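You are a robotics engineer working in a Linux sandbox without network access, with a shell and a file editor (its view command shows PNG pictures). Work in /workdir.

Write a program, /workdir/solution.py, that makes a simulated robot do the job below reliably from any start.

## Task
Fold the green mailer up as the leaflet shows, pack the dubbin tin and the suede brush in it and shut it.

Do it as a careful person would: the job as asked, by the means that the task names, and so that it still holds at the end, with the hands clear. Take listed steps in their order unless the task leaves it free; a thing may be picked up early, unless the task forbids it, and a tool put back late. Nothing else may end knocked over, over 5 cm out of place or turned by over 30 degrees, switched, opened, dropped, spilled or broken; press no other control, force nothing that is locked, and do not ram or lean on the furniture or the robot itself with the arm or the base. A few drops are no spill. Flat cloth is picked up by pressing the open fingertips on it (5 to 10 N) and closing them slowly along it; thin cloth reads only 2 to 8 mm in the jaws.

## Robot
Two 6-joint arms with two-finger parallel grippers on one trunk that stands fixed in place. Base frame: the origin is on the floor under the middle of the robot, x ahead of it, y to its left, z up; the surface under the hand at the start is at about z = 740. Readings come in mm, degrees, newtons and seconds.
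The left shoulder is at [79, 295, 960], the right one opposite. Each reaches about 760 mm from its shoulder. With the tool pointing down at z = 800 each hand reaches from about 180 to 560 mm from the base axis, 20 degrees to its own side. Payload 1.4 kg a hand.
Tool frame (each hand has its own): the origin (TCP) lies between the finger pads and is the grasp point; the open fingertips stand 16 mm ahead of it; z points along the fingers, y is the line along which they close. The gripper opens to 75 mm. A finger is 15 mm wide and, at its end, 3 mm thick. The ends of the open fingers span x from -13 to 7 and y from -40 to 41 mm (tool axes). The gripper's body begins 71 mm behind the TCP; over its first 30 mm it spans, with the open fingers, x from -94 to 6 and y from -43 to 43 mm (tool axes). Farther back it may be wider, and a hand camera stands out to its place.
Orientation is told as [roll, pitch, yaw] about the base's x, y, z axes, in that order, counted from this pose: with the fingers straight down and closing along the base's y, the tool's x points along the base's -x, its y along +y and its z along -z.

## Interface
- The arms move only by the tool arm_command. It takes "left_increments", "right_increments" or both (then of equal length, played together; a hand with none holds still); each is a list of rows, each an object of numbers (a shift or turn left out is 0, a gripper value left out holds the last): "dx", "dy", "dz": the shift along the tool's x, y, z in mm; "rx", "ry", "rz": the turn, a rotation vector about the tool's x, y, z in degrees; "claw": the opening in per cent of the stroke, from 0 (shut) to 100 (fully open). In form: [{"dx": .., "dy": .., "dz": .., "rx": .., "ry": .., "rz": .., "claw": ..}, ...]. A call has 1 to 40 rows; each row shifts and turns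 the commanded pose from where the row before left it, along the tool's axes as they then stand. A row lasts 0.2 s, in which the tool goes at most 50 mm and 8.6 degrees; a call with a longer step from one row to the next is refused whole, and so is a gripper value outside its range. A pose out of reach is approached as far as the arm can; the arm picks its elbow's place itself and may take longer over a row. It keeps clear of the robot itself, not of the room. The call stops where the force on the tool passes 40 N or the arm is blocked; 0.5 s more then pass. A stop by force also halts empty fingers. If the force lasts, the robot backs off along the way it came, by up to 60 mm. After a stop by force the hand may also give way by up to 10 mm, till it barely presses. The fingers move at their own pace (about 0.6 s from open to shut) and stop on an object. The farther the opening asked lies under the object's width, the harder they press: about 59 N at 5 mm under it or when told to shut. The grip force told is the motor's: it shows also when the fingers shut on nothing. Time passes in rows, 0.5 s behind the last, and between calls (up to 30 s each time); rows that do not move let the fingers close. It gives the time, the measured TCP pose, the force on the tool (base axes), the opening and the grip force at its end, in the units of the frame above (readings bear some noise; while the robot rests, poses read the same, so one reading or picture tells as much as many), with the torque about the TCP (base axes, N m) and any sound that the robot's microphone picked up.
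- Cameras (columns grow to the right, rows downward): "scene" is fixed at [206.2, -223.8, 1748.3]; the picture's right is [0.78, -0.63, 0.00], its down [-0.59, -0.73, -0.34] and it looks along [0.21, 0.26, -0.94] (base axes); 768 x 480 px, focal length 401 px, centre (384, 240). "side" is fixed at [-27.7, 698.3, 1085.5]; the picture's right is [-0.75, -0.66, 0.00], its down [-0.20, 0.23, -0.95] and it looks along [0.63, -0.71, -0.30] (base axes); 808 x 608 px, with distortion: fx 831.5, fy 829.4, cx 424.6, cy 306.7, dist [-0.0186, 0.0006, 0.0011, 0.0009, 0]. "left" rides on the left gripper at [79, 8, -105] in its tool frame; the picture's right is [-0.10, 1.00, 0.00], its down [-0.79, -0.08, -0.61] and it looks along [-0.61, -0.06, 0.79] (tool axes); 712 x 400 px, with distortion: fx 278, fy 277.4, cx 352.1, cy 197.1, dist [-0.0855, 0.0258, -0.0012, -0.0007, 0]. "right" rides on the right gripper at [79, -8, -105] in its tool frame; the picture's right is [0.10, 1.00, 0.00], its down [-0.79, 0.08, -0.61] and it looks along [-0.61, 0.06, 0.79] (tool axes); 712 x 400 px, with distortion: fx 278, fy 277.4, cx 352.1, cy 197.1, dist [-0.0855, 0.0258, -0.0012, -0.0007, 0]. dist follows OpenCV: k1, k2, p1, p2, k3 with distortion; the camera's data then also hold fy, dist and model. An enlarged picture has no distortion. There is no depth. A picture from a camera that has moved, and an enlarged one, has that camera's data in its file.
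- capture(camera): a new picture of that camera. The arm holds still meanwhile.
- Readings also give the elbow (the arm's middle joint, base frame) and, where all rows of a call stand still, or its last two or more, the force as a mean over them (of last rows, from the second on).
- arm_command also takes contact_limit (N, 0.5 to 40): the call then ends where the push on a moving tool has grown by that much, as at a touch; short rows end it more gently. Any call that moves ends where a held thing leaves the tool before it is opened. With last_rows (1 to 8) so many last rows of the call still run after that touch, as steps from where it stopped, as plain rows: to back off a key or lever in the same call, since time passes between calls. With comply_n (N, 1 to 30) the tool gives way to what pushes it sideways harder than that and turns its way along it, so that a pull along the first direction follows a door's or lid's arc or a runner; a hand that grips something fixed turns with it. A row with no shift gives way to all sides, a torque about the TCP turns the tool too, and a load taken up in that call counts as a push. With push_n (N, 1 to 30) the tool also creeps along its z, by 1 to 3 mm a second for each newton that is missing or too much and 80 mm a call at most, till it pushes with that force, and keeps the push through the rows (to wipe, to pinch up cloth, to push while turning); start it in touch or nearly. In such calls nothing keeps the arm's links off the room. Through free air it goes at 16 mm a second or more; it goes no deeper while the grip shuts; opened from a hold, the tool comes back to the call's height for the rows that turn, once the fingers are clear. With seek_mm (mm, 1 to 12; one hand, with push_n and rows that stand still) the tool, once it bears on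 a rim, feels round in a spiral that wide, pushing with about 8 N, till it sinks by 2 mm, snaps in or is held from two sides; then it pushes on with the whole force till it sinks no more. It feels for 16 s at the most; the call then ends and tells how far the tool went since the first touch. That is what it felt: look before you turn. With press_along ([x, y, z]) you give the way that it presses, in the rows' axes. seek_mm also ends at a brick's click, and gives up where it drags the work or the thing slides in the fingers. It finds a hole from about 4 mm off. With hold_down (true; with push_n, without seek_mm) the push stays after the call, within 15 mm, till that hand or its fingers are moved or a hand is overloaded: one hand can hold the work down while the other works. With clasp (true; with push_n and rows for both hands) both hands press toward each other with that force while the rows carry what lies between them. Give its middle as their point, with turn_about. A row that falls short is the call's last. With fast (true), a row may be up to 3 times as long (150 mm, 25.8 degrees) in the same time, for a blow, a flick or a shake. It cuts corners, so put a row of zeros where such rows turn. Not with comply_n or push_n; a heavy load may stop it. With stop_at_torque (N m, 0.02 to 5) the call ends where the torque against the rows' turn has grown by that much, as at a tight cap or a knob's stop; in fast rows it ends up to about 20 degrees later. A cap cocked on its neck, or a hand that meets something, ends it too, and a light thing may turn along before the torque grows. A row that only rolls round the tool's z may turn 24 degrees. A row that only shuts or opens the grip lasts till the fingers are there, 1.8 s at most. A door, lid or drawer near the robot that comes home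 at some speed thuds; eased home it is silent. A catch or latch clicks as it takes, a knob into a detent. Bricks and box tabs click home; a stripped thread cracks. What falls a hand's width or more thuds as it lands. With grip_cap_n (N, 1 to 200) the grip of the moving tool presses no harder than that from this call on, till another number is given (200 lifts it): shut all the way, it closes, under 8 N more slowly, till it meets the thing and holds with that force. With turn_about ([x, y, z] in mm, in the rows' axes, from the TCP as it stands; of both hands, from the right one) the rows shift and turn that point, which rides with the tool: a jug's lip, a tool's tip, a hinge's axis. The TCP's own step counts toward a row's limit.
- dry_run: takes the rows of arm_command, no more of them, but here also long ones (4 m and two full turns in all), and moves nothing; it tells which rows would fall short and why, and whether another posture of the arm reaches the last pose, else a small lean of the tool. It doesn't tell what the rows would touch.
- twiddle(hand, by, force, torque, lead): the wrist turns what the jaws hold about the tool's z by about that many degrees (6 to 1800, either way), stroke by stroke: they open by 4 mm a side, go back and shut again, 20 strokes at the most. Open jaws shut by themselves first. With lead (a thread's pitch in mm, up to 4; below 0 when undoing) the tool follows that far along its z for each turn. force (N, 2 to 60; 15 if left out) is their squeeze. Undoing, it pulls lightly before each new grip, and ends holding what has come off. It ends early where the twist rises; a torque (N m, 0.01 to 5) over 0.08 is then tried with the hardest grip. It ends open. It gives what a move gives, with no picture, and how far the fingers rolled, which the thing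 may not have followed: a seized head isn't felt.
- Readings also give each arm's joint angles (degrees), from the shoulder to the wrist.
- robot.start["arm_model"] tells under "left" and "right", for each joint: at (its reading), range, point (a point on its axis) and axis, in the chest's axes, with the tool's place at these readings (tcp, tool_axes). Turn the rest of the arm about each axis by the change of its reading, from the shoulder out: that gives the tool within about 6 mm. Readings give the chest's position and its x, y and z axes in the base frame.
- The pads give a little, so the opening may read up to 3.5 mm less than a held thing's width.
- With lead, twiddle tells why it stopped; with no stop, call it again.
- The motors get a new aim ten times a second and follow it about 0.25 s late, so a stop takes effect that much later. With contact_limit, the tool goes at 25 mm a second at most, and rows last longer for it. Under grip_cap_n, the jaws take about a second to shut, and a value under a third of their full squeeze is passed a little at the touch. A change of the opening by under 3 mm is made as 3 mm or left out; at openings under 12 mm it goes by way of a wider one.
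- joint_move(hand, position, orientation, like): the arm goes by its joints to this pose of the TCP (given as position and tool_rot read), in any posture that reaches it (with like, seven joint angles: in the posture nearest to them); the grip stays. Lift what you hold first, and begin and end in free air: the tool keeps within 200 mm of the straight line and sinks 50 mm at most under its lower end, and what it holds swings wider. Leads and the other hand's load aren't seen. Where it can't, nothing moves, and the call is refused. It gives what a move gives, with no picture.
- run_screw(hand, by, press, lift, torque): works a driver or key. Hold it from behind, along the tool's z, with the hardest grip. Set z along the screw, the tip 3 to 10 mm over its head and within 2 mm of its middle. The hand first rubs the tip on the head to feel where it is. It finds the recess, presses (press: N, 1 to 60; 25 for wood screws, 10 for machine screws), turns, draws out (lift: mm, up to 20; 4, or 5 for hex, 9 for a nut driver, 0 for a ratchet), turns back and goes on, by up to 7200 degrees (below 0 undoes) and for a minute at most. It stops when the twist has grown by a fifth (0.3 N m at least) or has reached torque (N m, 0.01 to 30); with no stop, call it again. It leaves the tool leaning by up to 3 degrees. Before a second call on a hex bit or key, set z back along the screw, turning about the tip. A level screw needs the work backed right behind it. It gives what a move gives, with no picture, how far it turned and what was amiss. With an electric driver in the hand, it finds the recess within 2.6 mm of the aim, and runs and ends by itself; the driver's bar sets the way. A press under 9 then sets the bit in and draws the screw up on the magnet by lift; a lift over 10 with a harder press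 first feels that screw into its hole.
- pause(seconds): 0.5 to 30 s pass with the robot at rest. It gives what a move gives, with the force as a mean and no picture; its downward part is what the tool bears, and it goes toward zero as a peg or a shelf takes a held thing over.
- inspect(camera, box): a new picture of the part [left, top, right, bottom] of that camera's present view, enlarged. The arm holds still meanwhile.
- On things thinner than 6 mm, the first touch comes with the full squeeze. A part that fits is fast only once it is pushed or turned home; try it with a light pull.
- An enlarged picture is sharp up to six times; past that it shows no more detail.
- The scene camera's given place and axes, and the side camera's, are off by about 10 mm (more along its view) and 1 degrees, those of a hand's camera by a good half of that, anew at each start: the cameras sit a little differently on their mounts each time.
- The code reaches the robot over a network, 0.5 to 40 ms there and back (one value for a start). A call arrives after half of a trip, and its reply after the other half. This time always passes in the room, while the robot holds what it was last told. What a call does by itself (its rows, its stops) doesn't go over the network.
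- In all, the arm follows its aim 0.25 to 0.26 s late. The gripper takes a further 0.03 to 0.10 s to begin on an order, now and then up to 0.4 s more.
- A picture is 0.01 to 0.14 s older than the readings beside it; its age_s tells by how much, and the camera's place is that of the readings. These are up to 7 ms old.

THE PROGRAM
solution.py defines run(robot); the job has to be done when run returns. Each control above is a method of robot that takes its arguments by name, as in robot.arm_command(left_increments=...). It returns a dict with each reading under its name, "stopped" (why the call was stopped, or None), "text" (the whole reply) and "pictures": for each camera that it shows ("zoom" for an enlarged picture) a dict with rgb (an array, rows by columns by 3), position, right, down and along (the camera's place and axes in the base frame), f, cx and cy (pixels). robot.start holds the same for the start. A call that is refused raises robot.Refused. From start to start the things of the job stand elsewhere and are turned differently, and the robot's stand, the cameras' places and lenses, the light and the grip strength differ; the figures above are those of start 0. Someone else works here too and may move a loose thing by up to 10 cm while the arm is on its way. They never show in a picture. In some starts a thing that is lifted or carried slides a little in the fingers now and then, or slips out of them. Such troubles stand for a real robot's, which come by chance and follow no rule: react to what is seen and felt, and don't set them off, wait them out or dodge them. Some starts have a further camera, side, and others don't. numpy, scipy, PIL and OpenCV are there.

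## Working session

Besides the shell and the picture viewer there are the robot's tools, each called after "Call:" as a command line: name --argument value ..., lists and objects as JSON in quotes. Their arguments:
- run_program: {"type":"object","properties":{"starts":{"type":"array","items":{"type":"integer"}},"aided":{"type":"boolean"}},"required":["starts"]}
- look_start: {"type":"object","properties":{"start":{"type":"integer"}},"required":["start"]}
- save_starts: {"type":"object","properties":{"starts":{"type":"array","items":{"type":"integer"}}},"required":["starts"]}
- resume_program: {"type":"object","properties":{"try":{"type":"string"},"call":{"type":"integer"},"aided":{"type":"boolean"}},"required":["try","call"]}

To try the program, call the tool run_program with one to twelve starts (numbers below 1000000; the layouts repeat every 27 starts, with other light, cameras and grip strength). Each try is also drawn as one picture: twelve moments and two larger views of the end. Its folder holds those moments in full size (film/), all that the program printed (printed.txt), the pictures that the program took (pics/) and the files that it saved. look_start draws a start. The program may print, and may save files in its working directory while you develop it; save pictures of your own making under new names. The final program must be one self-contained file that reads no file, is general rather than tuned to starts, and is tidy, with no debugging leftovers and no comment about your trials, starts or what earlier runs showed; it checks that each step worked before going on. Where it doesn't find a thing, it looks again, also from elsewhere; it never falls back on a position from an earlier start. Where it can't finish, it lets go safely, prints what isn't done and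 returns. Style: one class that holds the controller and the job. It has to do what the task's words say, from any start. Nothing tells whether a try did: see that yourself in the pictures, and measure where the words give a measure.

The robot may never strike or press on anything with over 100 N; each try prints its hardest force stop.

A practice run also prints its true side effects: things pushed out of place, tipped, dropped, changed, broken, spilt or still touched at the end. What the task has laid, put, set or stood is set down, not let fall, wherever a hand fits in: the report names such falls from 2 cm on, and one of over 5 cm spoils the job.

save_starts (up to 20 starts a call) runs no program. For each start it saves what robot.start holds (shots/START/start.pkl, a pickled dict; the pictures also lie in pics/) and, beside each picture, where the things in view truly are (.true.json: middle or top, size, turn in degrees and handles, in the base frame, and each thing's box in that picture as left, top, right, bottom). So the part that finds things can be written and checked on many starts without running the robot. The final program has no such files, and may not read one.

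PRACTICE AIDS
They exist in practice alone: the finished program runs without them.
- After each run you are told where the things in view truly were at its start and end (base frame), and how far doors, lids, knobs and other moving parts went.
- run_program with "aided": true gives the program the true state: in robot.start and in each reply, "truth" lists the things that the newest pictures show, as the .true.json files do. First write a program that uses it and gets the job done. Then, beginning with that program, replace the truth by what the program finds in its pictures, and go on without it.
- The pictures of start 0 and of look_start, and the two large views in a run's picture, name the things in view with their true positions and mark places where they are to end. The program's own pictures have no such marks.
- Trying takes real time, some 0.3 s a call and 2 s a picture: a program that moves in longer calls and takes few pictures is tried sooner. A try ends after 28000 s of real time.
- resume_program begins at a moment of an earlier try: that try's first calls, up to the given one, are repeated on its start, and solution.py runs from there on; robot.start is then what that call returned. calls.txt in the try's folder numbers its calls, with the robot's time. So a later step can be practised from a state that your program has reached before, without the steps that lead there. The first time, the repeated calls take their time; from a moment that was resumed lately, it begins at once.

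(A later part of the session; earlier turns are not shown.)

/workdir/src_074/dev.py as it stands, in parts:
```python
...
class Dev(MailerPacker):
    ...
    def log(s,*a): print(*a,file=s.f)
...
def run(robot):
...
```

Call:
run_program --starts '[0,2,7,17]' --aided true

```text
start 0: the program ran to its end; ended at 377 s after 224 calls; force stops 0; side effects: none; picture: runs/075_start0/film.png
truly, at the start (base frame, mm): green mailer middle [410.0, 142.0, 741.0], turned -117.0 degrees; dubbin tin middle [665.0, 304.0, 750.0], turned 159.0 degrees; green mailer inside top [414.0, 140.0, 743.0], turned -117.0 degrees; suede brush middle [561.0, -125.0, 752.0], turned 64.0 degrees; green mailer front wall middle [341.0, 178.0, 741.0], turned to 0.0 degrees (shut 90.0, open 0.0); green mailer left front ear middle [392.0, 273.0, 741.0], turned to -0.0 degrees (shut 90.0, open 0.0); boot stud middle [508.0, -500.0, 870.0], turned -90.0 degrees; green mailer left outer wall middle [462.0, 243.0, 741.0], turned to -0.0 degrees (shut 90.0, open 0.0); green mailer right front ear middle [293.0, 81.0, 741.0], turned to -0.0 degrees (shut 90.0, open 0.0); green mailer left wall top middle [475.0, 267.0, 741.0], turned to 0.0 degrees (shut 90.0, open 0.0); scrap tray middle [460.0, -365.0, 752.0], turned -90.0 degrees; green mailer left inner wall middle [487.0, 292.0, 741.0], turned to 0.0 degrees (shut 90.0, open 0.0); green mailer right outer wall middle [359.0, 42.0, 741.0], turned to -0.0 degrees (shut 90.0, open 0.0); green mailer back wall middle [480.0, 106.0, 741.0], turned to -0.0 degrees (shut 90.0, open 0.0); worn stud middle [552.0, -500.0, 866.0], turned -90.0 degrees; green mailer left back ear middle [528.0, 203.0, 741.0], turned to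 0.0 degrees (shut 90.0, open 0.0)
truly, at the end (base frame, mm): green mailer middle [404.0, 123.0, 741.0], turned -178.0 degrees; dubbin tin middle [665.0, 304.0, 750.0], turned 159.0 degrees; green mailer inside top [404.0, 119.0, 743.0], turned -178.0 degrees; suede brush middle [626.0, -156.0, 752.0], turned 15.0 degrees; boot stud middle [508.0, -500.0, 870.0], turned -90.0 degrees; scrap tray middle [460.0, -365.0, 752.0], turned -90.0 degrees; worn stud middle [552.0, -500.0, 866.0], turned -90.0 degrees; green mailer right front ear middle [293.0, 193.0, 749.0], turned to 0.1 degrees (shut 90.0, open 0.0); green mailer front wall middle [401.0, 199.0, 749.0], turned to 18.1 degrees (shut 90.0, open 0.0); green mailer left front ear middle [509.0, 203.0, 749.0], turned to 0.4 degrees (shut 90.0, open 0.0); green mailer right outer wall middle [291.0, 118.0, 742.0], turned to 0.8 degrees (shut 90.0, open 0.0); green mailer tuck flap middle [412.0, -73.0, 837.0], turned to -3.8 degrees (shut 90.0, open 0.0); green mailer right wall top middle [263.0, 117.0, 742.0], turned to -0.1 degrees (shut 90.0, open 0.0); green mailer right inner wall middle [236.0, 115.0, 743.0], turned to -0.0 degrees (shut 90.0, open 0.0); green mailer right lid wing middle [316.0, -22.0, 792.0], turned to 0.0 degrees (shut 90.0, open 0.0); green mailer left outer wall middle [517.0, 127.0, 742.0], turned to 0.8 degrees (shut 90.0, open 0.0)
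truly, parts that move: green mailer front wall turns from 90 (shut) to 0 (open) degrees: 0 at the start, 0 to 47.5 on the way, 18.1 at the end; green mailer left front ear turns from 90 (shut) to 0 (open) degrees: -0 at the start, -0 to 0.4 on the way, 0.4 at the end; green mailer left outer wall turns from 90 (shut) to 0 (open) degrees: -0 at the start, -0 to 3.5 on the way, 0.8 at the end; green mailer right front ear turns from 90 (shut) to 0 (open) degrees: -0 at the start, -0.1 to 0.1 on the way, 0.1 at the end; green mailer left wall top turns from 90 (shut) to 0 (open) degrees: 0 at the start, -0.1 to 0 on the way, -0.1 at the end; green mailer left inner wall turns from 90 (shut) to 0 (open) degrees: 0 at the start, 0 to 0 on the way, -0 at the end; green mailer right outer wall turns from 90 (shut) to 0 (open) degrees: -0 at the start, -0.1 to 3.4 on the way, 0.8 at the end; green mailer back wall turns from 90 (shut) to 0 (open) degrees: -0 at the start, -0.7 to 57.4 on the way, 19.5 at the end

start 2: the program ran to its end; ended at 1322 s after 722 calls; force stops 2, the hardest at 43 N; side effects: none; picture: runs/075_start2/film.png
truly, at the start (base frame, mm): green mailer middle [326.0, 71.0, 741.0], turned -83.0 degrees; dubbin tin middle [312.0, 375.0, 750.0], turned 137.0 degrees; green mailer inside top [330.0, 71.0, 743.0], turned -83.0 degrees; suede brush middle [415.0, -179.0, 752.0], turned -58.0 degrees; green mailer left inner wall middle [306.0, 238.0, 741.0], turned to 0.0 degrees (shut 90.0, open 0.0); worn stud middle [452.0, -500.0, 866.0], turned -90.0 degrees; green mailer left wall top middle [309.0, 210.0, 741.0], turned to 0.0 degrees (shut 90.0, open 0.0); green mailer left back ear middle [389.0, 187.0, 741.0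], turned to 0.0 degrees (shut 90.0, open 0.0); green mailer left outer wall middle [313.0, 183.0, 741.0], turned to -0.0 degrees (shut 90.0, open 0.0); scrap tray middle [360.0, -365.0, 752.0], turned -90.0 degrees; green mailer left lid wing middle [469.0, 183.0, 741.0], turned to 0.0 degrees (shut 90.0, open 0.0); green mailer left front ear middle [237.0, 169.0, 741.0], turned to -0.0 degrees (shut 90.0, open 0.0); green mailer back wall middle [404.0, 80.0, 741.0], turned to -0.0 degrees (shut 90.0, open 0.0); green mailer lid middle [479.0, 89.0, 741.0], turned to -0.0 degrees (shut 90.0, open 0.0); green mailer front wall middle [249.0, 61.0, 741.0], turned to 0.0 degrees (shut 90.0, open 0.0); green mailer tuck flap middle [552.0, 98.0, 741.0], turned to -0.0 degrees (shut 90.0, open 0.0)
truly, at the end (base frame, mm): green mailer middle [449.0, 47.0, 741.0], turned -89.0 degrees; dubbin tin middle [312.0, 375.0, 750.0], turned 137.0 degrees; green mailer inside top [453.0, 47.0, 743.0], turned -89.0 degrees; suede brush middle [449.0, -268.0, 752.0], turned 0.0 degrees; boot stud middle [408.0, -500.0, 870.0], turned -90.0 degrees; worn stud middle [452.0, -500.0, 866.0], turned -90.0 degrees; scrap tray middle [360.0, -365.0, 752.0], turned -90.0 degrees; green mailer left wall top middle [446.0, 165.0, 784.0], turned to 32.4 degrees (shut 90.0, open 0.0); green mailer left inner wall middle [447.0, 144.0, 797.0], turned to 70.9 degrees (shut 90.0, open 0.0); green mailer left lid wing middle [498.0, 142.0, 844.0], turned to 0.0 degrees (shut 90.0, open 0.0); green mailer left outer wall middle [447.0, 150.0, 761.0], turned to 52.1 degrees (shut 90.0, open 0.0); green mailer left front ear middle [416.0, 132.0, 765.0], turned to 88.8 degrees (shut 90.0, open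 0.0); green mailer left back ear middle [478.0, 134.0, 765.0], turned to 85.9 degrees (shut 90.0, open 0.0); green mailer tuck flap middle [497.0, 47.0, 915.0], turned to -1.6 degrees (shut 90.0, open 0.0); green mailer front wall middle [395.0, 46.0, 766.0], turned to 89.3 degrees (shut 90.0, open 0.0); green mailer lid middle [500.0, 48.0, 842.0], turned to 3.5 degrees (shut 90.0, open 0.0)
truly, parts that move: green mailer left inner wall turns from 90 (shut) to 0 (open) degrees: 0 at the start, 0 to 125 on the way, 70.9 at the end; green mailer left wall top turns from 90 (shut) to 0 (open) degrees: 0 at the start, 0 to 61.1 on the way, 32.4 at the end; green mailer left back ear turns from 90 (shut) to 0 (open) degrees: 0 at the start, -13.8 to 138.4 on the way, 85.9 at the end; green mailer left outer wall turns from 90 (shut) to 0 (open) degrees: -0 at the start, -0 to 90.7 on the way, 52.1 at the end; green mailer left lid wing turns from 90 (shut) to 0 (open) degrees: 0 at the start, 0 to 0 on the way, 0 at the end; green mailer left front ear turns from 90 (shut) to 0 (open) degrees: -0 at the start, -27.9 to 156.6 on the way, 88.8 at the end; green mailer back wall turns from 90 (shut) to 0 (open) degrees: -0 at the start, -0.7 to 141.1 on the way, 89.2 at the end; green mailer lid turns from 90 (shut) to 0 (open) degrees: -0 at the start, -30.9 to 52.6 on the way, 3.5 at the end

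start 7: the program ran to its end; ended at 1036 s after 521 calls; force stops 0; side effects: none; picture: runs/075_start7/film.png
truly, at the start (base frame, mm): green mailer middle [534.0, 79.0, 741.0], turned 55.0 degrees; dubbin tin middle [557.0, 266.0, 750.0], turned 29.0 degrees; green mailer inside top [530.0, 82.0, 743.0], turned 55.0 degrees; suede brush middle [499.0, -259.0, 752.0], turned 17.0 degrees; green mailer left inner wall middle [437.0, -58.0, 741.0], turned to 0.0 degrees (shut 90.0, open 0.0); green mailer left wall top middle [453.0, -36.0, 741.0], turned to 0.0 degrees (shut 90.0, open 0.0); green mailer left back ear middle [409.0, 35.0, 741.0], turned to 0.0 degrees (shut 90.0, open 0.0); green mailer left outer wall middle [469.0, -13.0, 741.0], turned to -0.0 degrees (shut 90.0, open 0.0); green mailer left lid wing middle [352.0, 91.0, 741.0], turned to 0.0 degrees (shut 90.0, open 0.0); green mailer left front ear middle [535.0, -53.0, 741.0], turned to -0.0 degrees (shut 90.0, open 0.0); green mailer back wall middle [470.0, 124.0, 741.0], turned to -0.0 degrees (shut 90.0, open 0.0); green mailer lid middle [407.0, 168.0, 741.0], turned to -0.0 degrees (shut 90.0, open 0.0); green mailer tuck flap middle [347.0, 210.0, 741.0], turned to -0.0 degrees (shut 90.0, open 0.0); green mailer front wall middle [597.0, 35.0, 741.0], turned to 0.0 degrees (shut 90.0, open 0.0); green mailer right lid wing middle [460.0, 246.0, 741.0], turned to 0.0 degrees (shut 90.0, open 0.0); green mailer right back ear middle [533.0, 212.0, 741.0], turned to 0.0 degrees (shut 90.0, open 0.0)
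truly, at the end (base frame, mm): green mailer middle [450.0, 7.0, 741.0], turned -94.0 degrees; dubbin tin middle [648.0, 329.0, 750.0], turned 30.0 degrees; green mailer inside top [454.0, 7.0, 743.0], turned -94.0 degrees; suede brush middle [535.0, -314.0, 752.0], turned 1.0 degrees; scrap tray middle [460.0, -465.0, 752.0], turned -90.0 degrees; boot stud middle [508.0, -600.0, 870.0], turned -90.0 degrees; worn stud middle [552.0, -600.0, 866.0], turned -90.0 degrees; green mailer right inner wall middle [437.0, -158.0, 753.0], turned to 23.4 degrees (shut 90.0, open 0.0); green mailer left inner wall middle [463.0, 175.0, 742.0], turned to 0.0 degrees (shut 90.0, open 0.0); green mailer left front ear middle [379.0, 104.0, 762.0], turned to -73.5 degrees (shut 90.0, open 0.0); green mailer right wall top middle [439.0, -134.0, 742.0], turned to 4.3 degrees (shut 90.0, open 0.0); green mailer left wall top middle [461.0, 147.0, 742.0], turned to -0.0 degrees (shut 90.0, open 0.0); green mailer right lid wing middle [504.0, -92.0, 843.0], turned to -0.1 degrees (shut 90.0, open 0.0); green mailer right front ear middle [365.0, -78.0, 762.0], turned to -74.0 degrees (shut 90.0, open 0.0); green mailer left lid wing middle [519.0, 96.0, 843.0], turned to 0.0 degrees (shut 90.0, open 0.0); green mailer left outer wall middle [458.0, 120.0, 742.0], turned to 0.0 degrees (shut 90.0, open 0.0)
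truly, parts that move: green mailer left inner wall turns from 90 (shut) to 0 (open) degrees: 0 at the start, 0 to 0 on the way, 0 at the end; green mailer left wall top turns from 90 (shut) to 0 (open) degrees: 0 at the start, 0 to 0 on the way, -0 at the end; green mailer left back ear turns from 90 (shut) to 0 (open) degrees: 0 at the start, -27.3 to 0 on the way, -11.7 at the end; green mailer left outer wall turns from 90 (shut) to 0 (open) degrees: -0 at the start, -0 to 3.2 on the way, 0 at the end; green mailer left lid wing turns from 90 (shut) to 0 (open) degrees: 0 at the start, 0 to 0 on the way, 0 at the end; green mailer left front ear turns from 90 (shut) to 0 (open) degrees: -0 at the start, -133 to -0 on the way, -73.5 at the end; green mailer back wall turns from 90 (shut) to 0 (open) degrees: -0 at the start, -0.4 to 145.8 on the way, 84.5 at the end; green mailer lid turns from 90 (shut) to 0 (open) degrees: -0 at the start, -38.8 to 54.6 on the way, 1.5 at the end

start 17: the program ran to its end; ended at 112 s after 70 calls; force stops 0; side effects: care box on the floor; picture: runs/075_start17/film.png
truly, at the start (base frame, mm): green mailer middle [461.0, 112.0, 741.0], turned -84.0 degrees; dubbin tin middle [424.0, 363.0, 750.0], turned 48.0 degrees; green mailer inside top [465.0, 112.0, 743.0], turned -84.0 degrees; suede brush middle [735.0, -163.0, 752.0], turned 153.0 degrees; green mailer left front ear middle [374.0, 212.0, 741.0], turned to -0.0 degrees (shut 90.0, open 0.0); green mailer left outer wall middle [450.0, 225.0, 741.0], turned to -0.0 degrees (shut 90.0, open 0.0); green mailer left wall top middle [447.0, 252.0, 741.0], turned to 0.0 degrees (shut 90.0, open 0.0); green mailer front wall middle [383.0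, 104.0, 741.0], turned to 0.0 degrees (shut 90.0, open 0.0); green mailer left inner wall middle [444.0, 279.0, 741.0], turned to 0.0 degrees (shut 90.0, open 0.0); scrap tray middle [510.0, -415.0, 752.0], turned -90.0 degrees; green mailer left back ear middle [526.0, 227.0, 741.0], turned to 0.0 degrees (shut 90.0, open 0.0); green mailer back wall middle [539.0, 120.0, 741.0], turned to -0.0 degrees (shut 90.0, open 0.0); green mailer right front ear middle [395.0, -3.0, 741.0], turned to -0.0 degrees (shut 90.0, open 0.0); green mailer right outer wall middle [472.0, 0.0, 741.0], turned to -0.0 degrees (shut 90.0, open 0.0); green mailer left lid wing middle [606.0, 222.0, 741.0], turned to 0.0 degrees (shut 90.0, open 0.0); green mailer right wall top middle [475.0, -28.0, 741.0], turned to 0.0 degrees (shut 90.0, open 0.0)
truly, at the end (base frame, mm): green mailer middle [278.0, 34.0, 40.0], turned -87.0 degrees; dubbin tin middle [424.0, 363.0, 750.0], turned 48.0 degrees; green mailer inside top [282.0, 34.0, 40.0], turned -87.0 degrees; suede brush middle [652.0, -265.0, 752.0], turned 155.0 degrees; scrap tray middle [510.0, -415.0, 752.0], turned -90.0 degrees; boot stud middle [558.0, -550.0, 870.0], turned -90.0 degrees; worn stud middle [602.0, -550.0, 866.0], turned -90.0 degrees
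truly, parts that move: green mailer left front ear turns from 90 (shut) to 0 (open) degrees: -0 at the start, -0 to -0 on the way, 0 at the end; green mailer left outer wall turns from 90 (shut) to 0 (open) degrees: -0 at the start, -0 to -0 on the way, 0 at the end; green mailer left wall top turns from 90 (shut) to 0 (open) degrees: 0 at the start, 0 to 0 on the way, 0 at the end; green mailer front wall turns from 90 (shut) to 0 (open) degrees: 0 at the start, 0 to 0 on the way, 0 at the end; green mailer left inner wall turns from 90 (shut) to 0 (open) degrees: 0 at the start, 0 to 0 on the way, 0 at the end; green mailer left back ear turns from 90 (shut) to 0 (open) degrees: 0 at the start, 0 to 0.4 on the way, 0.4 at the end; green mailer back wall turns from 90 (shut) to 0 (open) degrees: -0 at the start, -1.8 to -0 on the way, -1.8 at the end; green mailer right front ear turns from 90 (shut) to 0 (open) degrees: -0 at the start, -0 to -0 on the way, 0 at the end
```

```bash
cd /workdir && cat > lg.sh <<'E'
# lg.sh run[_startN] [from-step to-step]  : summary, or the detail of steps
if [ -z "$2" ]; then for R in $(ls -d runs/$1*); do echo $R; grep -v '^  ' $R/log.txt | grep -v '^ fit.*q0.[7-9][0-9/]* dM([-0-9 .]*)  *\(THOROUGH [a-zA-Z,]*\)\? *[0-9.]*s$' | cut -c1-200; done
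else R=$(ls -d runs/$1* | head -1); awk -v a="$2" -v b="${3:-$2}" '/^#/{k=substr($1,2)+0; s=1} (s&&k>=a&&k<=b)||(!s&&a<0)' $R/log.txt | grep -v ' retire .*|[ ]*$' | sed 's/ *$//; s/ |$//' | cut -c1-200; fi
E
sh lg.sh 075
```

```text
runs/075_start0
 fit6 scene q0.86/362 dM(1 1 0.4)  OFF F:4/0 THOROUGH ro,F,rfe 1.2s
BEARINGS edge 292.0 end 488.0 hub [420.  50.] desk [445.  50.] berth [420.  89. 180.] mount [-3.   0.3  2.9] [0.4 0.6 4.7] err [ 0.7  0.6  1.8 -1.6 -1.3  0.9  0.7 -2.5  2.  -0.8  0.8  2.4]
#0 t23.6 [M=410,142,-117] -> set the brush aside
 fit7 scene q0.86/360 dM(1 1 0.4)  OFF F:4/0  0.1s
 fit8 scene q0.86/360 dM(1 1 0.4)  OFF F:4/0 THOROUGH ro,F,rfe 1.1s
#1 t52.0 [M=410,142,-117] -> turn the blank by 60 degrees or more
#2 t78.3 [M=366,124,-159] -> turn the blank by 0 degrees or more
#3 t96.3 [M=369,120,-161] -> turn the blank by 0 degrees or more
 fit17 scene q0.88/283 dM(4 1 0.6)  OFF rbe:-8/0 THOROUGH lo 0.4s
#4 t114.0 [M=372,117,-164] -> turn the blank by 0 degrees or more
 fit19 scene q0.88/268 dM(4 1 0.1)  OFF rbe:-8/0  0.2s
 fit20 scene q0.88/269 dM(4 1 0.1)  OFF rbe:-9/0 THOROUGH lo 0.4s
#5 t131.7 [M=377,110,-168] -> slide the blank between the hands
 fit22 scene q0.85/301 dM(5 1 -0.1)  OFF rbe:-9/0  0.1s
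 fit23 scene q0.84/302 dM(5 1 -0.1)  OFF rbe:-10/0 THOROUGH F,rfe,lo 1.0s
#6 t151.1 [M=414,90,-168] -> lift the tuck flap
 fit26 scene q0.83/269 dM(4 0 -0.1)  OFF rbe:-9/0  1.0s
 fit27 scene q0.83/268 dM(4 0 -0.1)  OFF rbe:-8/0 THOROUGH lo 0.5s
#7 t193.4 [lid=18 M=414,90,-168] -> break the walls' creases
!! break the walls' creases: the right hand fell short
 fit30 scene q0.78/252 dM(4 3 0.2)  OFF F:18/21 B:18/21  1.9s
 fit31 scene q0.78/251 dM(4 3 0.2)  OFF B:18/21 THOROUGH ro,lo 0.8s
#8 t254.8 [F=21 B=21 lid=24 tk=-4 M=409,100,-168] -> break the walls' creases
!! break the walls' creases: the mailer is not where it was
 fit34 scene q0.80/258 dM(4 3 -0.3)  OFF B:17/20 lid:25/22  0.4s
 fit35 scene q0.80/258 dM(4 3 -0.3)  OFF B:17/20 lid:25/22 THOROUGH ro,lo 0.6s
#9 t279.2 [F=18 B=20 lid=22 tk=-4 M=406,105,-170] -> break the walls' creases
!! break the walls' creases: the right hand does not hold what it should
 fit38 scene q0.76/253 dM(3 3 0.2)  OFF B:17/20 lid:24/21  1.7s
 fit39 scene q0.76/254 dM(3 3 0.2)  OFF B:17/20 lid:24/21 THOROUGH ro,lo 0.8s
#10 t310.5 [F=18 B=20 lid=21 tk=-4 M=405,112,-173] -> break the walls' creases
!! break the walls' creases: the right hand does not hold what it should
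#11 t343.9 [F=18 B=20 lid=21 tk=-4 M=405,118,-175] -> break the walls' creases
!! break the walls' creases: the right hand does not hold what it should
 fit46 scene q0.80/240 dM(3 2 0.5)  OFF B:17/20  1.8s
 fit47 scene q0.80/240 dM(3 2 0.5)  OFF B:17/20 THOROUGH ro,lo 0.7s
#12 t377.0 [F=18 B=20 lid=21 tk=-4 M=404,123,-178] -> break the walls' creases
!! Not done: could not break the walls' creases (5 tries were not enough); the steps after that are left undone.
END t377 calls 224 wall 327
runs/075_start17
BEARINGS edge 228.0 end 436.0 hub [328.  50.] desk [445.  50.] berth [328.   0.   0.] mount [-0.1 -0.3  3.4] [-2.5 -0.8 -2.8] err [ 1.8  5.3 -0.2  4.2 -6.5  6.4 -0.6  0.2  0.1 -3.9  4.9  1.6]
#0 t23.8 [M=461,112,-84] -> set the brush aside
#1 t46.2 [M=461,112,-84] -> slide the blank to where it can be turned
!! slide the blank to where it can be turned: the left hand fell short
#2 t65.3 [M=338,55,-84,t1] -> slide the blank to where it can be turned
!! slide the blank to where it can be turned: the left hand fell short
 fit11 scene q0.83/316 dM(2 5 0.8)  OFF F:7/0  0.4s
 fit12 scene q0.83/315 dM(2 5 0.8)  OFF F:5/0 THOROUGH ro,rfe,lfe,F 1.6s
#3 t85.9 [B=-2 M=322,51,-84,t2] -> slide the blank to where it can be turned
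!! slide the blank to where it can be turned: the fingertip does not meet the surface where it should
 fit14 scene q0.14/299 dM(46 22 3.7)  OFF F:8/0  0.4s
 fit15 scene q0.00/299 dM(46 22 3.7)  OFF F:8/0 THOROUGH lfe,F,lid,rbe,lw,rfe,ro,rw,lo,ri,lt,li,B,tk,rt,lbe 3.8s
 fit16 scene q0.10/302 dM(46 22 3.7)  OFF F:8/0  2.0s
 fit17 scene q0.15/302 dM(46 22 3.7)  OFF F:8/0 THOROUGH lfe,F,lid,rbe,lw,rfe,ro,rw,lo,ri,lt,li,B,tk,rt,lbe 3.4s
 fit18 scene q0.00/322 dM(46 22 3.7)  OFF F:8/0  1.1s
 fit19 scene q0.00/322 dM(46 22 3.7)  OFF F:8/0 THOROUGH lfe,F,lid,rbe,lw,rfe,ro,rw,lo,ri,lt,li,B,tk,rt,lbe 1.8s
!! Not done: could not slide the blank to where it can be turned (the mailer cannot be made out); the steps after that are left undone.
END t103 calls 70 wall 112
runs/075_start2
BEARINGS edge 196.0 end 496.0 hub [405.  50.] desk [445.  50.] berth [405.   0.   0.] mount [-6.3 -4.6  8.8] [-2.5 -7.7 -1.8] err [ 1.9  1.5 -0.4 -0.3 -5.   5.  -1.9  2.3 -0.3 -0.4  5.9  1.8]
#0 t24.7 [M=326,71,-83] -> set the brush aside
 fit7 scene q0.90/440 dM(-3 -1 -0.4)  OFF lid:-4/0  0.2s
#1 t51.2 [M=326,71,-83] -> turn the blank by 60 degrees or more
#2 t75.5 [M=375,68,-61] -> turn the blank by 60 degrees or more
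#3 t93.1 [M=357,38,-44] -> turn the blank by 30 degrees or more
 fit14 scene q0.14/412 dM(55 49 42.0)    0.4s
 fit15 scene q0.20/412 dM(55 49 42.0)   THOROUGH ri,tk,lid,lfe,ro,rfe,B,rw,li,lw,rbe,lo,lbe,F,lt,rt 7.9s
 fit16 scene q0.87/442 dM(-3 0 -0.4)  OFF F:-4/0 lid:-4/0 tk:9/0  5.3s
 fit17 scene q0.87/443 dM(-3 0 -0.4)  OFF F:-4/0 lid:-4/0 tk:10/0 THOROUGH lo,ro 0.7s
#4 t117.3 [M=360,39,-42] -> turn the blank by 30 degrees or more
 fit19 scene q0.88/372 dM(-5 -1 -0.5)  OFF lid:-4/0  0.2s
#5 t150.9 [M=321,35,-6] -> slide the blank between the hands
 fit21 scene q0.93/429 dM(-5 1 0.5)  OFF F:3/0  0.1s
#6 t174.9 [M=398,0,-5] -> lift the tuck flap
#7 t216.3 [lid=19 M=398,0,-5] -> break the walls' creases
 fit27 scene q0.83/348 dM(-6 -2 0.7)  OFF lid:33/29  2.0s
 fit28 scene q0.83/347 dM(-6 -2 0.7)  OFF B:24/27 lid:33/29 THOROUGH lo,ro 0.7s
#8 t286.1 [F=20 B=27 lid=29 tk=-2 M=396,-4,-5] -> raise the front wall
 fit31 scene q0.90/292 dM(-5 -2 0.8)  OFF B:23/27 lid:34/29 rfe:-1/-13 lfe:-2/-13  2.2s
 fit32 scene q0.90/293 dM(-5 -2 0.8)  OFF B:23/27 lid:34/29 rfe:-1/-13 lfe:-2/-13 THOROUGH lo,ro 0.6s
#9 t337.6 [F=87 B=27 lid=29 tk=-2 lfe=-13 rfe=-13 M=396,-4,-5] -> raise the back wall
 fit35 scene q0.95/222 dM(-6 -0 0.9)  OFF rfe:0/-12 lfe:1/-12  2.4s
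#10 t386.8 [F=81 B=82 lid=-2 tk=-4 lfe=-12 rfe=-12 M=396,-4,-5] -> turn the box to face the robot
 fit37 scene q0.77/282 dM(-7 -1 -0.0)  OFF rfe:1/-12 lfe:1/-12  1.7s
 fit38 scene q0.77/281 dM(-7 -1 -0.0)  OFF rfe:1/-12 lfe:1/-12 THOROUGH F,rfe 1.1s
#11 t413.9 [F=81 B=83 lid=4 tk=-2 lfe=-12 rfe=-12 M=437,52,-89] -> fold the right ears in
 fit41 scene q0.96/265 dM(-4 -4 -0.1)  OFF lfe:-0/-12  2.3s
#12 t476.9 [F=77 B=74 lid=3 tk=-2 lfe=-12 rfe=92 rbe=83 M=436,52,-89] -> fold the left ears in
!! fold the left ears in: the mailer is not where it was
 fit43 scene q0.96/271 dM(-4 -4 -0.1)  OFF lfe:-0/-12  0.1s
#13 t490.9 [F=77 B=74 lid=3 tk=-2 lfe=-12 rfe=92 rbe=83 M=436,52,-89] -> fold the left ears in
#14 t551.1 [F=80 B=78 lid=3 tk=-2 lfe=91 lbe=81 rfe=92 rbe=83 M=436,52,-89] -> curl the right flap
#15 t604.0 [F=80 B=78 lid=2 tk=-2 lfe=91 lbe=81 rfe=92 rbe=83 rt=7 ri=14 M=432,55,-89] -> curl the right flap
#16 t653.3 [F=80 B=78 lid=2 tk=-2 lfe=91 lbe=81 rfe=92 rbe=83 rt=46 ri=21 M=430,57,-89] -> raise the right wall
 fit58 scene q0.81/325 dM(-4 -1 0.5)  OFF ro:36/27 rsum:53/66  0.8s
 fit59 scene q0.81/325 dM(-4 -1 0.5)  OFF ro:36/27 rsum:53/66 THOROUGH F 0.5s
#17 t702.4 [F=80 B=78 lid=2 tk=-2 lfe=91 lbe=81 rfe=92 rbe=83 ro=27 rt=46 ri=20 M=429,58,-89] -> square the walls for the right side
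#18 t768.3 [F=87 B=82 tk=-2 lfe=91 lbe=81 rfe=92 rbe=83 ro=25 rt=46 ri=20 M=427,59,-89] -> roll the right wall in
 fit65 scene q0.92/264 dM(-2 -1 0.8)  OFF  rsum:130/112  2.2s
#19 t832.5 [F=87 B=82 tk=-2 lfe=91 lbe=81 rfe=89 rbe=83 ro=52 rt=47 ri=65 M=425,60,-89] -> roll the right wall in
#20 t912.6 [F=88 B=88 tk=-2 lfe=91 lbe=81 rfe=89 rbe=89 ro=90 rt=79 ri=100 M=424,59,-89] -> curl the left flap
#21 t961.2 [F=88 B=88 tk=-2 lfe=91 lbe=81 lt=15 li=54 rfe=89 rbe=89 ro=90 rt=79 ri=100 M=421,56,-89] -> raise the left wall
#22 t1011.3 [F=88 B=88 tk=-2 lfe=91 lbe=82 lo=36 lt=14 li=40 rfe=89 rbe=89 ro=90 rt=79 ri=100 M=419,54,-89] -> roll the left wall in
#23 t1071.6 [F=89 B=88 tk=-2 lfe=89 lbe=85 lo=52 lt=34 li=70 rfe=89 rbe=89 ro=90 rt=79 ri=100 M=418,54,-89] -> roll the left wall in
!! roll the left wall in: the left hand was stopped
#24 t1143.4 [F=89 B=89 tk=-2 lfe=89 lbe=86 lo=52 lt=33 li=70 rfe=90 rbe=89 ro=90 rt=79 ri=100 M=417,54,-89] -> roll the left wall in
!! roll the left wall in: the left hand was stopped
#25 t1189.8 [F=89 B=89 tk=-2 lfe=90 lbe=86 lo=52 lt=34 li=70 rfe=90 rbe=90 ro=90 rt=79 ri=100 M=415,49,-88] -> roll the left wall in
!! roll the left wall in: the left hand was stopped
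#26 t1229.8 [F=89 B=89 tk=-2 lfe=89 lbe=86 lo=52 lt=22 li=70 rfe=90 rbe=90 ro=90 rt=79 ri=100 M=411,45,-88] -> turn the box to face the robot
#27 t1254.2 [F=89 B=89 lid=4 tk=-2 lfe=89 lbe=86 lo=51 lt=22 li=70 rfe=90 rbe=90 ro=90 rt=79 ri=100 M=448,48,-89] -> roll the left wall in
!! roll the left wall in: the left hand was stopped
#28 t1322.1 [F=89 B=89 lid=4 tk=-2 lfe=89 lbe=86 lo=52 lt=32 li=71 rfe=90 rbe=90 ro=90 rt=79 ri=100 M=449,47,-89] -> roll the left wall in
!! Not done: could not roll the left wall in (5 tries were not enough); the steps after that are left undone.
END t1322 calls 722 wall 1157
runs/075_start7
 fit7 scene q0.84/458 dM(-4 1 -0.3)  OFF F:3/0 THOROUGH lo,ro 0.6s
BEARINGS edge 296.0 end 380.0 hub [420. -14.] desk [445. -14.] berth [420   0   0] mount [-3.7  0.6  1.2] [ 3.4 -0.6  4.4] err [ 0.6 -2.1 -1.8  2.2  4.7  3.4 -0.1 -0.9 -0.9  1.  -1.2 -0.4]
#0 t25.2 [M=534,79,55] -> set the tin aside
 fit8 scene q0.84/458 dM(-4 1 -0.3)  OFF F:3/0  0.4s
 fit9 scene q0.84/458 dM(-4 1 -0.3)  OFF F:3/0 lid:-4/0 THOROUGH lo,ro 0.5s
#1 t50.1 [M=534,79,55] -> set the brush aside
 fit10 scene q0.84/458 dM(-5 1 -0.3)  OFF F:3/0 lid:-5/0  0.4s
 fit11 scene q0.84/458 dM(-5 1 -0.3)  OFF F:3/0 lid:-5/0 THOROUGH lo,ro 0.6s
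#2 t74.2 [M=534,79,55] -> slide the blank to where it can be turned
 fit13 scene q0.82/445 dM(-4 2 -0.7)  OFF lid:-6/0  0.4s
 fit14 scene q0.82/445 dM(-4 2 -0.7)  OFF lid:-7/0 THOROUGH lo,ro 0.8s
#3 t98.0 [M=500,-31,54] -> turn the blank by 30 degrees or more
 fit16 scene q0.83/423 dM(-3 2 0.1)  OFF B:3/0 lid:-11/0  0.5s
 fit17 scene q0.83/423 dM(-3 2 0.1)  OFF B:4/0 lid:-12/0 THOROUGH lo,ro 0.7s
#4 t118.9 [M=520,-68,36] -> turn the blank by 30 degrees or more
 fit19 scene q0.82/454 dM(-2 2 -0.5)  OFF B:4/0 lid:-9/0  0.5s
 fit20 scene q0.82/453 dM(-2 2 -0.5)  OFF B:4/0 lid:-9/0 THOROUGH lo,ro 0.6s
#5 t138.7 [M=489,-28,12] -> slide the blank between the hands
 fit22 scene q0.82/431 dM(-1 2 -0.4)  OFF lid:-8/0  0.4s
 fit23 scene q0.82/431 dM(-1 2 -0.4)  OFF F:3/0 lid:-8/0 THOROUGH lo,ro 0.6s
#6 t160.7 [M=447,-14,11] -> lift the tuck flap
 fit26 scene q0.79/386 dM(-0 2 -0.3)  OFF F:4/0  1.3s
 fit27 scene q0.79/386 dM(-0 2 -0.3)  OFF F:4/0 THOROUGH lo,ro 1.0s
#7 t202.9 [lid=21 M=447,-14,11] -> break the walls' creases
 fit30 scene q0.77/347 dM(-0 -0 -0.2)  OFF F:11/19  1.6s
 fit31 scene q0.77/347 dM(-0 -0 -0.2)  OFF F:14/19 THOROUGH lo,ro 0.8s
#8 t272.9 [F=19 B=29 lid=34 tk=-9 M=444,-19,10] -> raise the front wall
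#9 t325.2 [F=87 B=29 lid=34 tk=-9 lfe=-12 rfe=-12 M=444,-19,10] -> raise the back wall
 fit37 scene q0.73/259 dM(-0 -2 -0.6)  OFF B:66/48 lid:6/31 tk:-0/-10  3.3s
#10 t372.8 [F=81 B=48 lid=31 tk=-10 lfe=-12 rfe=-12 M=445,-21,11] -> raise the front wall
 fit41 scene q0.88/272 dM(-0 -2 -0.6)  OFF rfe:2/-43  2.2s
 fit42 scene q0.88/270 dM(-0 -2 -0.6)  OFF rfe:2/-43 THOROUGH ro 0.5s
#11 t430.8 [F=95 B=36 lid=30 tk=-10 lfe=-43 rfe=-43 M=445,-21,11] -> raise the back wall
 fit45 scene q0.90/229 dM(0 -2 -0.4)  OFF B:82/85 lid:2/-5 rfe:2/-43 rbe:-0/-12 lbe:-1/-12  2.1s
 fit46 scene q0.94/247 dM(0 -2 -0.4)  OFF B:82/85 lid:3/-5 rbe:-0/-12 lbe:-1/-12 THOROUGH F,rfe 0.7s
#12 t479.2 [F=82 B=85 lid=-5 tk=-10 lfe=-43 lbe=-12 rfe=-43 rbe=-12 M=444,-21,11] -> turn the box to face the robot
 fit48 scene q0.86/271 dM(0 -1 -0.1)  OFF B:95/86 lid:-11/2 rbe:1/-12 lbe:-1/-12  1.2s
#13 t506.1 [F=83 B=86 lid=2 tk=-7 lfe=-42 lbe=-12 rfe=-34 rbe=-12 M=457,-18,-89] -> fold the right ears in
 fit51 scene q0.79/324 dM(0 -1 -0.9)  OFF B:86/82 lid:-4/0 rfe:114/-75 rbe:90/-12 lbe:1/-12  1.9s
 fit52 scene q0.86/339 dM(0 -1 -0.9)  OFF rfe:118/-75 THOROUGH lfe,rfe,B,lbe,rbe,F 2.1s
#14 t566.4 [F=95 B=82 tk=-7 lfe=-42 lbe=-12 rfe=-75 rbe=-12 M=487,3,-64] -> turn the box to face the robot
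 fit54 scene q0.86/339 dM(-0 -0 -0.3)  OFF rfe:118/-75  1.7s
 fit55 scene q0.86/340 dM(-0 -0 -0.3)  OFF rfe:120/-75 THOROUGH F,rfe 1.0s
#15 t592.2 [F=95 B=87 lid=2 tk=-8 lfe=-42 lbe=-12 rfe=-75 rbe=-12 M=453,-16,-88] -> fold the right ears in
 fit58 scene q0.90/352 dM(0 -0 -0.2)  OFF rfe:120/-75  2.0s
 fit59 scene q0.90/352 dM(0 -0 -0.2)  OFF rfe:120/-75 THOROUGH F,rfe 0.9s
#16 t641.0 [F=95 B=77 lid=2 tk=-8 lfe=-42 lbe=-12 rfe=-75 rbe=81 M=452,-15,-88] -> fold the left ears in
 fit62 scene q0.84/366 dM(-1 -1 -0.1)  OFF rfe:119/-75 lfe:94/-74 lbe:93/-12  2.2s
 fit63 scene q0.84/366 dM(-1 -1 -0.1)  OFF rfe:119/-75 lfe:94/-74 lbe:93/-12 THOROUGH lfe,rfe,B,lbe,F 2.2s
#17 t703.2 [F=87 B=77 tk=-8 lfe=-74 lbe=-12 rfe=-75 rbe=81 M=481,-30,-109] -> turn the box to face the robot
 fit65 scene q0.72/361 dM(1 -1 -0.5)  OFF rfe:118/-75 lfe:93/-74 lbe:92/-12  1.7s
 fit66 scene q0.71/365 dM(1 -1 -0.5)  OFF rfe:115/-75 lfe:91/-74 lbe:91/-12 THOROUGH lfe,rfe,B,lbe,F 2.0s
#18 t728.7 [F=87 B=86 lid=2 tk=-7 lfe=-74 lbe=-12 rfe=-75 rbe=80 M=455,-11,-91] -> curl the right flap
!! curl the right flap: the mailer is not where it was
 fit68 scene q0.72/364 dM(1 -1 -0.5)  OFF rfe:115/-75 lfe:91/-74 lbe:91/-12  0.5s
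 fit69 scene q0.72/363 dM(0 -1 -0.5)  OFF rfe:113/-75 lfe:91/-74 lbe:91/-12 THOROUGH lfe,rfe,B,lbe,F 1.9s
#19 t744.0 [F=87 B=86 lid=2 tk=-7 lfe=-74 lbe=-12 rfe=-75 rbe=80 M=455,-11,-91] -> curl the right flap
!! curl the right flap: the mailer is not where it was
 fit71 scene q0.72/361 dM(0 -1 -0.5)  OFF rfe:113/-75 lfe:91/-74 lbe:91/-12  0.4s
 fit72 scene q0.72/361 dM(0 -1 -0.5)  OFF rfe:113/-75 lfe:91/-74 lbe:92/-12 THOROUGH lfe,rfe,B,lbe,F 2.0s
#20 t758.4 [F=87 B=86 lid=2 tk=-7 lfe=-74 lbe=-12 rfe=-75 rbe=80 M=455,-11,-91] -> curl the right flap
 fit75 scene q0.71/362 dM(-0 -0 -0.3)  OFF rfe:113/-75 lfe:91/-74 lbe:91/-12  1.2s
 fit76 scene q0.69/359 dM(-0 -0 -0.3)  OFF rfe:112/-75 lfe:5/-74 lbe:91/-12 THOROUGH lfe,rfe,B,lbe,F 2.0s
#21 t807.6 [F=87 B=86 lid=2 tk=-7 lfe=-74 lbe=-12 rfe=-75 rbe=80 rt=7 ri=25 M=453,-9,-91] -> fold the left ears in
!! fold the left ears in: the mailer is not where it was
 fit79 scene q0.71/363 dM(-0 -1 -0.7)  OFF rfe:113/-75 lfe:-4/-74 lbe:91/-12  2.1s
 fit80 scene q0.71/363 dM(-0 -1 -0.7)  OFF rfe:113/-75 lfe:-5/-74 lbe:91/-12 THOROUGH F,lbe,rfe,B 1.5s
#22 t838.6 [F=87 B=85 lid=2 tk=-7 lfe=-74 lbe=-12 rfe=-75 rbe=80 rt=7 ri=25 M=447,-13,-91] -> fold the left ears in
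 fit83 scene q0.79/326 dM(0 -0 -0.7)  OFF rfe:113/-75 lfe:90/-74 lbe:91/-12  1.8s
 fit84 scene q0.82/310 dM(0 -0 -0.7)  OFF rfe:5/-75 ro:8/0 lfe:91/-74 lbe:91/-12 THOROUGH lfe,rfe,B,lbe,F 2.4s
#23 t887.1 [F=84 B=85 lid=2 tk=-7 lfe=-74 lbe=-12 rfe=-75 rbe=80 rt=7 ri=25 M=446,-14,-91] -> fold the right ears in
 fit87 scene q0.85/325 dM(-1 -1 -0.8)  OFF rfe:3/-74 ro:9/0 lfe:92/-74 lbe:92/-12  2.3s
 fit88 scene q0.86/323 dM(-1 -1 -0.8)  OFF rfe:3/-74 ro:9/0 lfe:94/-74 lbe:92/-12 lo:7/0 THOROUGH F,lfe,lbe,B 1.5s
#24 t936.5 [F=84 B=85 lid=2 tk=-7 lfe=-74 lbe=-12 rfe=-74 rbe=80 rt=4 ri=26 M=451,6,-94] -> fold the right ears in
 fit91 scene q0.86/322 dM(-0 -1 -0.8)  OFF rfe:3/-74 ro:10/0 lfe:94/-74 lbe:93/-12 lo:8/0  1.6s
 fit92 scene q0.86/322 dM(-0 -1 -0.8)  OFF rfe:3/-74 ro:10/0 lfe:94/-74 lbe:93/-12 lo:8/0 THOROUGH F,lfe,lbe,B 1.7s
#25 t985.8 [F=84 B=85 lid=2 tk=-7 lfe=-74 lbe=-12 rfe=-74 rbe=80 rt=4 ri=23 M=450,6,-94] -> fold the right ears in
 fit95 scene q0.86/323 dM(-1 -1 -0.8)  OFF rfe:3/-74 ro:11/0 lfe:94/-74 lbe:93/-12 lo:8/0  1.9s
 fit96 scene q0.86/324 dM(-1 -1 -0.8)  OFF rfe:3/-74 ro:11/0 lfe:94/-74 lbe:93/-12 lo:8/0 THOROUGH F,lfe,lbe,B 1.4s
#26 t1035.7 [F=84 B=84 lid=2 tk=-7 lfe=-74 lbe=-12 rfe=-74 rbe=80 rt=4 ri=23 M=450,7,-94] -> fold the right ears in
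!! Not done: could not fold the right ears in (5 tries were not enough); the steps after that are left undone.
END t1036 calls 521 wall 874
```

```bash
cd /workdir && sh lg.sh 075_start17 0 3 | cut -c1-150; python3 -c "
import cv2,numpy as np
a=cv2.imread('runs/075_start17/room.png'); import glob
b=cv2.imread(sorted(glob.glob('runs/075_start17/film/*'))[2])
a=cv2.resize(a,None,fx=2.4,fy=2.4,interpolation=0); b=cv2.resize(b,(int(b.shape[1]*a.shape[0]/b.shape[0]),a.shape[0]))
cv2.imwrite('v/a.png',np.hstack([a,b]))"
```

```text
#0 t23.8 [M=461,112,-84] -> set the brush aside
  [30] r draw_near.fly (-38 -13 59) e(1 0 -5) F(6 1 1) o0
  [32] r draw_near.fly (-38 -14 59) e(1 0 -5) F(5 1 1) o0
  [33] r draw_near.fly (-37 -14 54) e(0 0 0) F(6 0 1) o0
  [39] r draw_near (58 51 30) e(18 2 -21) F(-4 -1 5) o0
  [40] r draw_near (72 51 78) e(4 1 1) F(-2 0 -1) o0
 fit6 scene q0.90/400 dM(1 5 -0.0)    0.2s
  find brush scene c1.77 [ 653.5 -257.4  157. ] true [652.0, -265.0, 752.0] 155.0 0
#1 t46.2 [M=461,112,-84] -> slide the blank to where it can be turned
  [50] l fly (480 120 71) e(2 -1 -1) F(0 0 1) o0
  fit7 left q0.78/152 dM(1 5 0.2) [-0.7  0.6  0.3 -2.6  5.1  1.7]   0.2s
  [53] l touch.fly (480 120 17) e(2 -1 -2) F(0 0 1) o0
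  [55] l touch (480 120 6) e(0 0 0) F(0 -1 5) o0 |  stopped in row 6 (left hand): the force
  [56] l  (480 120 4) e(0 0 2) F(-6 3 13) o0
  [61] l  (353 48 5) e(0 0 0) F(4 2 10) o0 | M=358,53,-80   SHORT row 22 (row 22: the arm would meet the robot's body; short by 3.0 mm and 0.0 degrees
!! slide the blank to where it can be turned: the left hand fell short
  [62] l retire (342 47 1) e(0 0 0) F(0 0 1) o0 | M=351,52,-81,t23   SHORT row 1 (row 1: the arm would meet the robot's body; short by 29.0 mm and 0.0
  [65] l retire (323 404 212) e(-13 -4 3) F(-2 -1 -1) o0 | B=-1 M=338,55,-84,t1
 fit8 scene q0.82/273 dM(3 5 0.2)    0.4s
 fit9 scene q0.82/276 dM(3 5 0.2)   THOROUGH F,rfe,ro 1.0s
#2 t65.3 [M=338,55,-84,t1] -> slide the blank to where it can be turned
  [71] l fly (359 61 74) e(2 1 -4) F(0 1 1) o0
  [72] l fly (359 61 74) e(2 1 -4) F(0 0 0) o0
  [74] l fly (360 63 69) e(1 0 1) F(0 -1 0) o0
  fit10 left q0.78/164 dM(2 5 0.1) [-0.8  1.1  0.2 -4.3  6.3  2.3] OFF F:7/0  0.3s
  [76] l touch.fly (362 63 13) e(-1 0 2) F(0 1 0) o0
  [78] l touch (362 63 4) e(0 0 0) F(1 -1 4) o0 | M=338,55,-84 stopped in row 6 (left hand): the force
  [79] l  (362 64 2) e(0 -1 1) F(-1 1 9) o0 | M=339,55,-84
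  [82] l  (297 49 -10) e(0 0 0) F(1 -1 -1) o0 | B=-2 M=322,51,-84,t14   SHORT row 9 (row 9: the arm would meet the robot's body; short by 3.0 mm and 0
!! slide the blank to where it can be turned: the left hand fell short
  [82] l retire (297 48 -7) e(0 0 0) F(1 -1 -1) o0 | M=322,51,-84,t11   SHORT row 1 (row 1: the arm would meet the robot's body; short by 12.0 mm and 
  [85] l retire (312 401 212) e(-2 -1 3) F(-1 0 0) o0 | M=322,51,-84,t2
 fit11 scene q0.83/316 dM(2 5 0.8)  OFF F:7/0  0.4s
 fit12 scene q0.83/315 dM(2 5 0.8)  OFF F:5/0 THOROUGH ro,rfe,lfe,F 1.6s
#3 t85.9 [B=-2 M=322,51,-84,t2] -> slide the blank to where it can be turned
  [92] l fly (342 60 70) e(3 -2 0) F(0 0 1) o0
  fit13 left q0.78/164 dM(2 5 0.7) [-1.1  1.1  0.1 -5.5  6.1  2. ] OFF F:8/0  0.3s
  [95] l touch.fly (343 60 16) e(1 -2 -1) F(0 0 2) o0
  [97] l touch (339 60 -9) e(5 -2 -2) F(-1 0 5) o0 | M=321,52,-86,t52
!! slide the blank to where it can be turned: the fingertip does not meet the surface where it should
  [99] l retire (318 53 216) e(-1 6 3) F(0 0 -1) o0 | M=278,34,-87,t11  thud
 fit14 scene q0.14/299 dM(46 22 3.7)  OFF F:8/0  0.4s
 fit15 scene q0.00/299 dM(46 22 3.7)  OFF F:8/0 THOROUGH lfe,F,lid,rbe,lw,rfe,ro,rw,lo,ri,lt,li,B,tk,rt,lbe 3.8s
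 fit16 scene q0.10/302 dM(46 22 3.7)  OFF F:8/0  2.0s
 fit17 scene q0.15/302 dM(46 22 3.7)  OFF F:8/0 THOROUGH lfe,F,lid,rbe,lw,rfe,ro,rw,lo,ri,lt,li,B,tk,rt,lbe 3.4s
 fit18 scene q0.00/322 dM(46 22 3.7)  OFF F:8/0  1.1s
 fit19 scene q0.00/322 dM(46 22 3.7)  OFF F:8/0 THOROUGH lfe,F,lid,rbe,lw,rfe,ro,rw,lo,ri,lt,li,B,tk,rt,lbe 1.8s
!! Not done: could not slide the blank to where it can be turned (the mailer cannot be made out); the steps after that are left undone.
END t103 calls 70 wall 112
```

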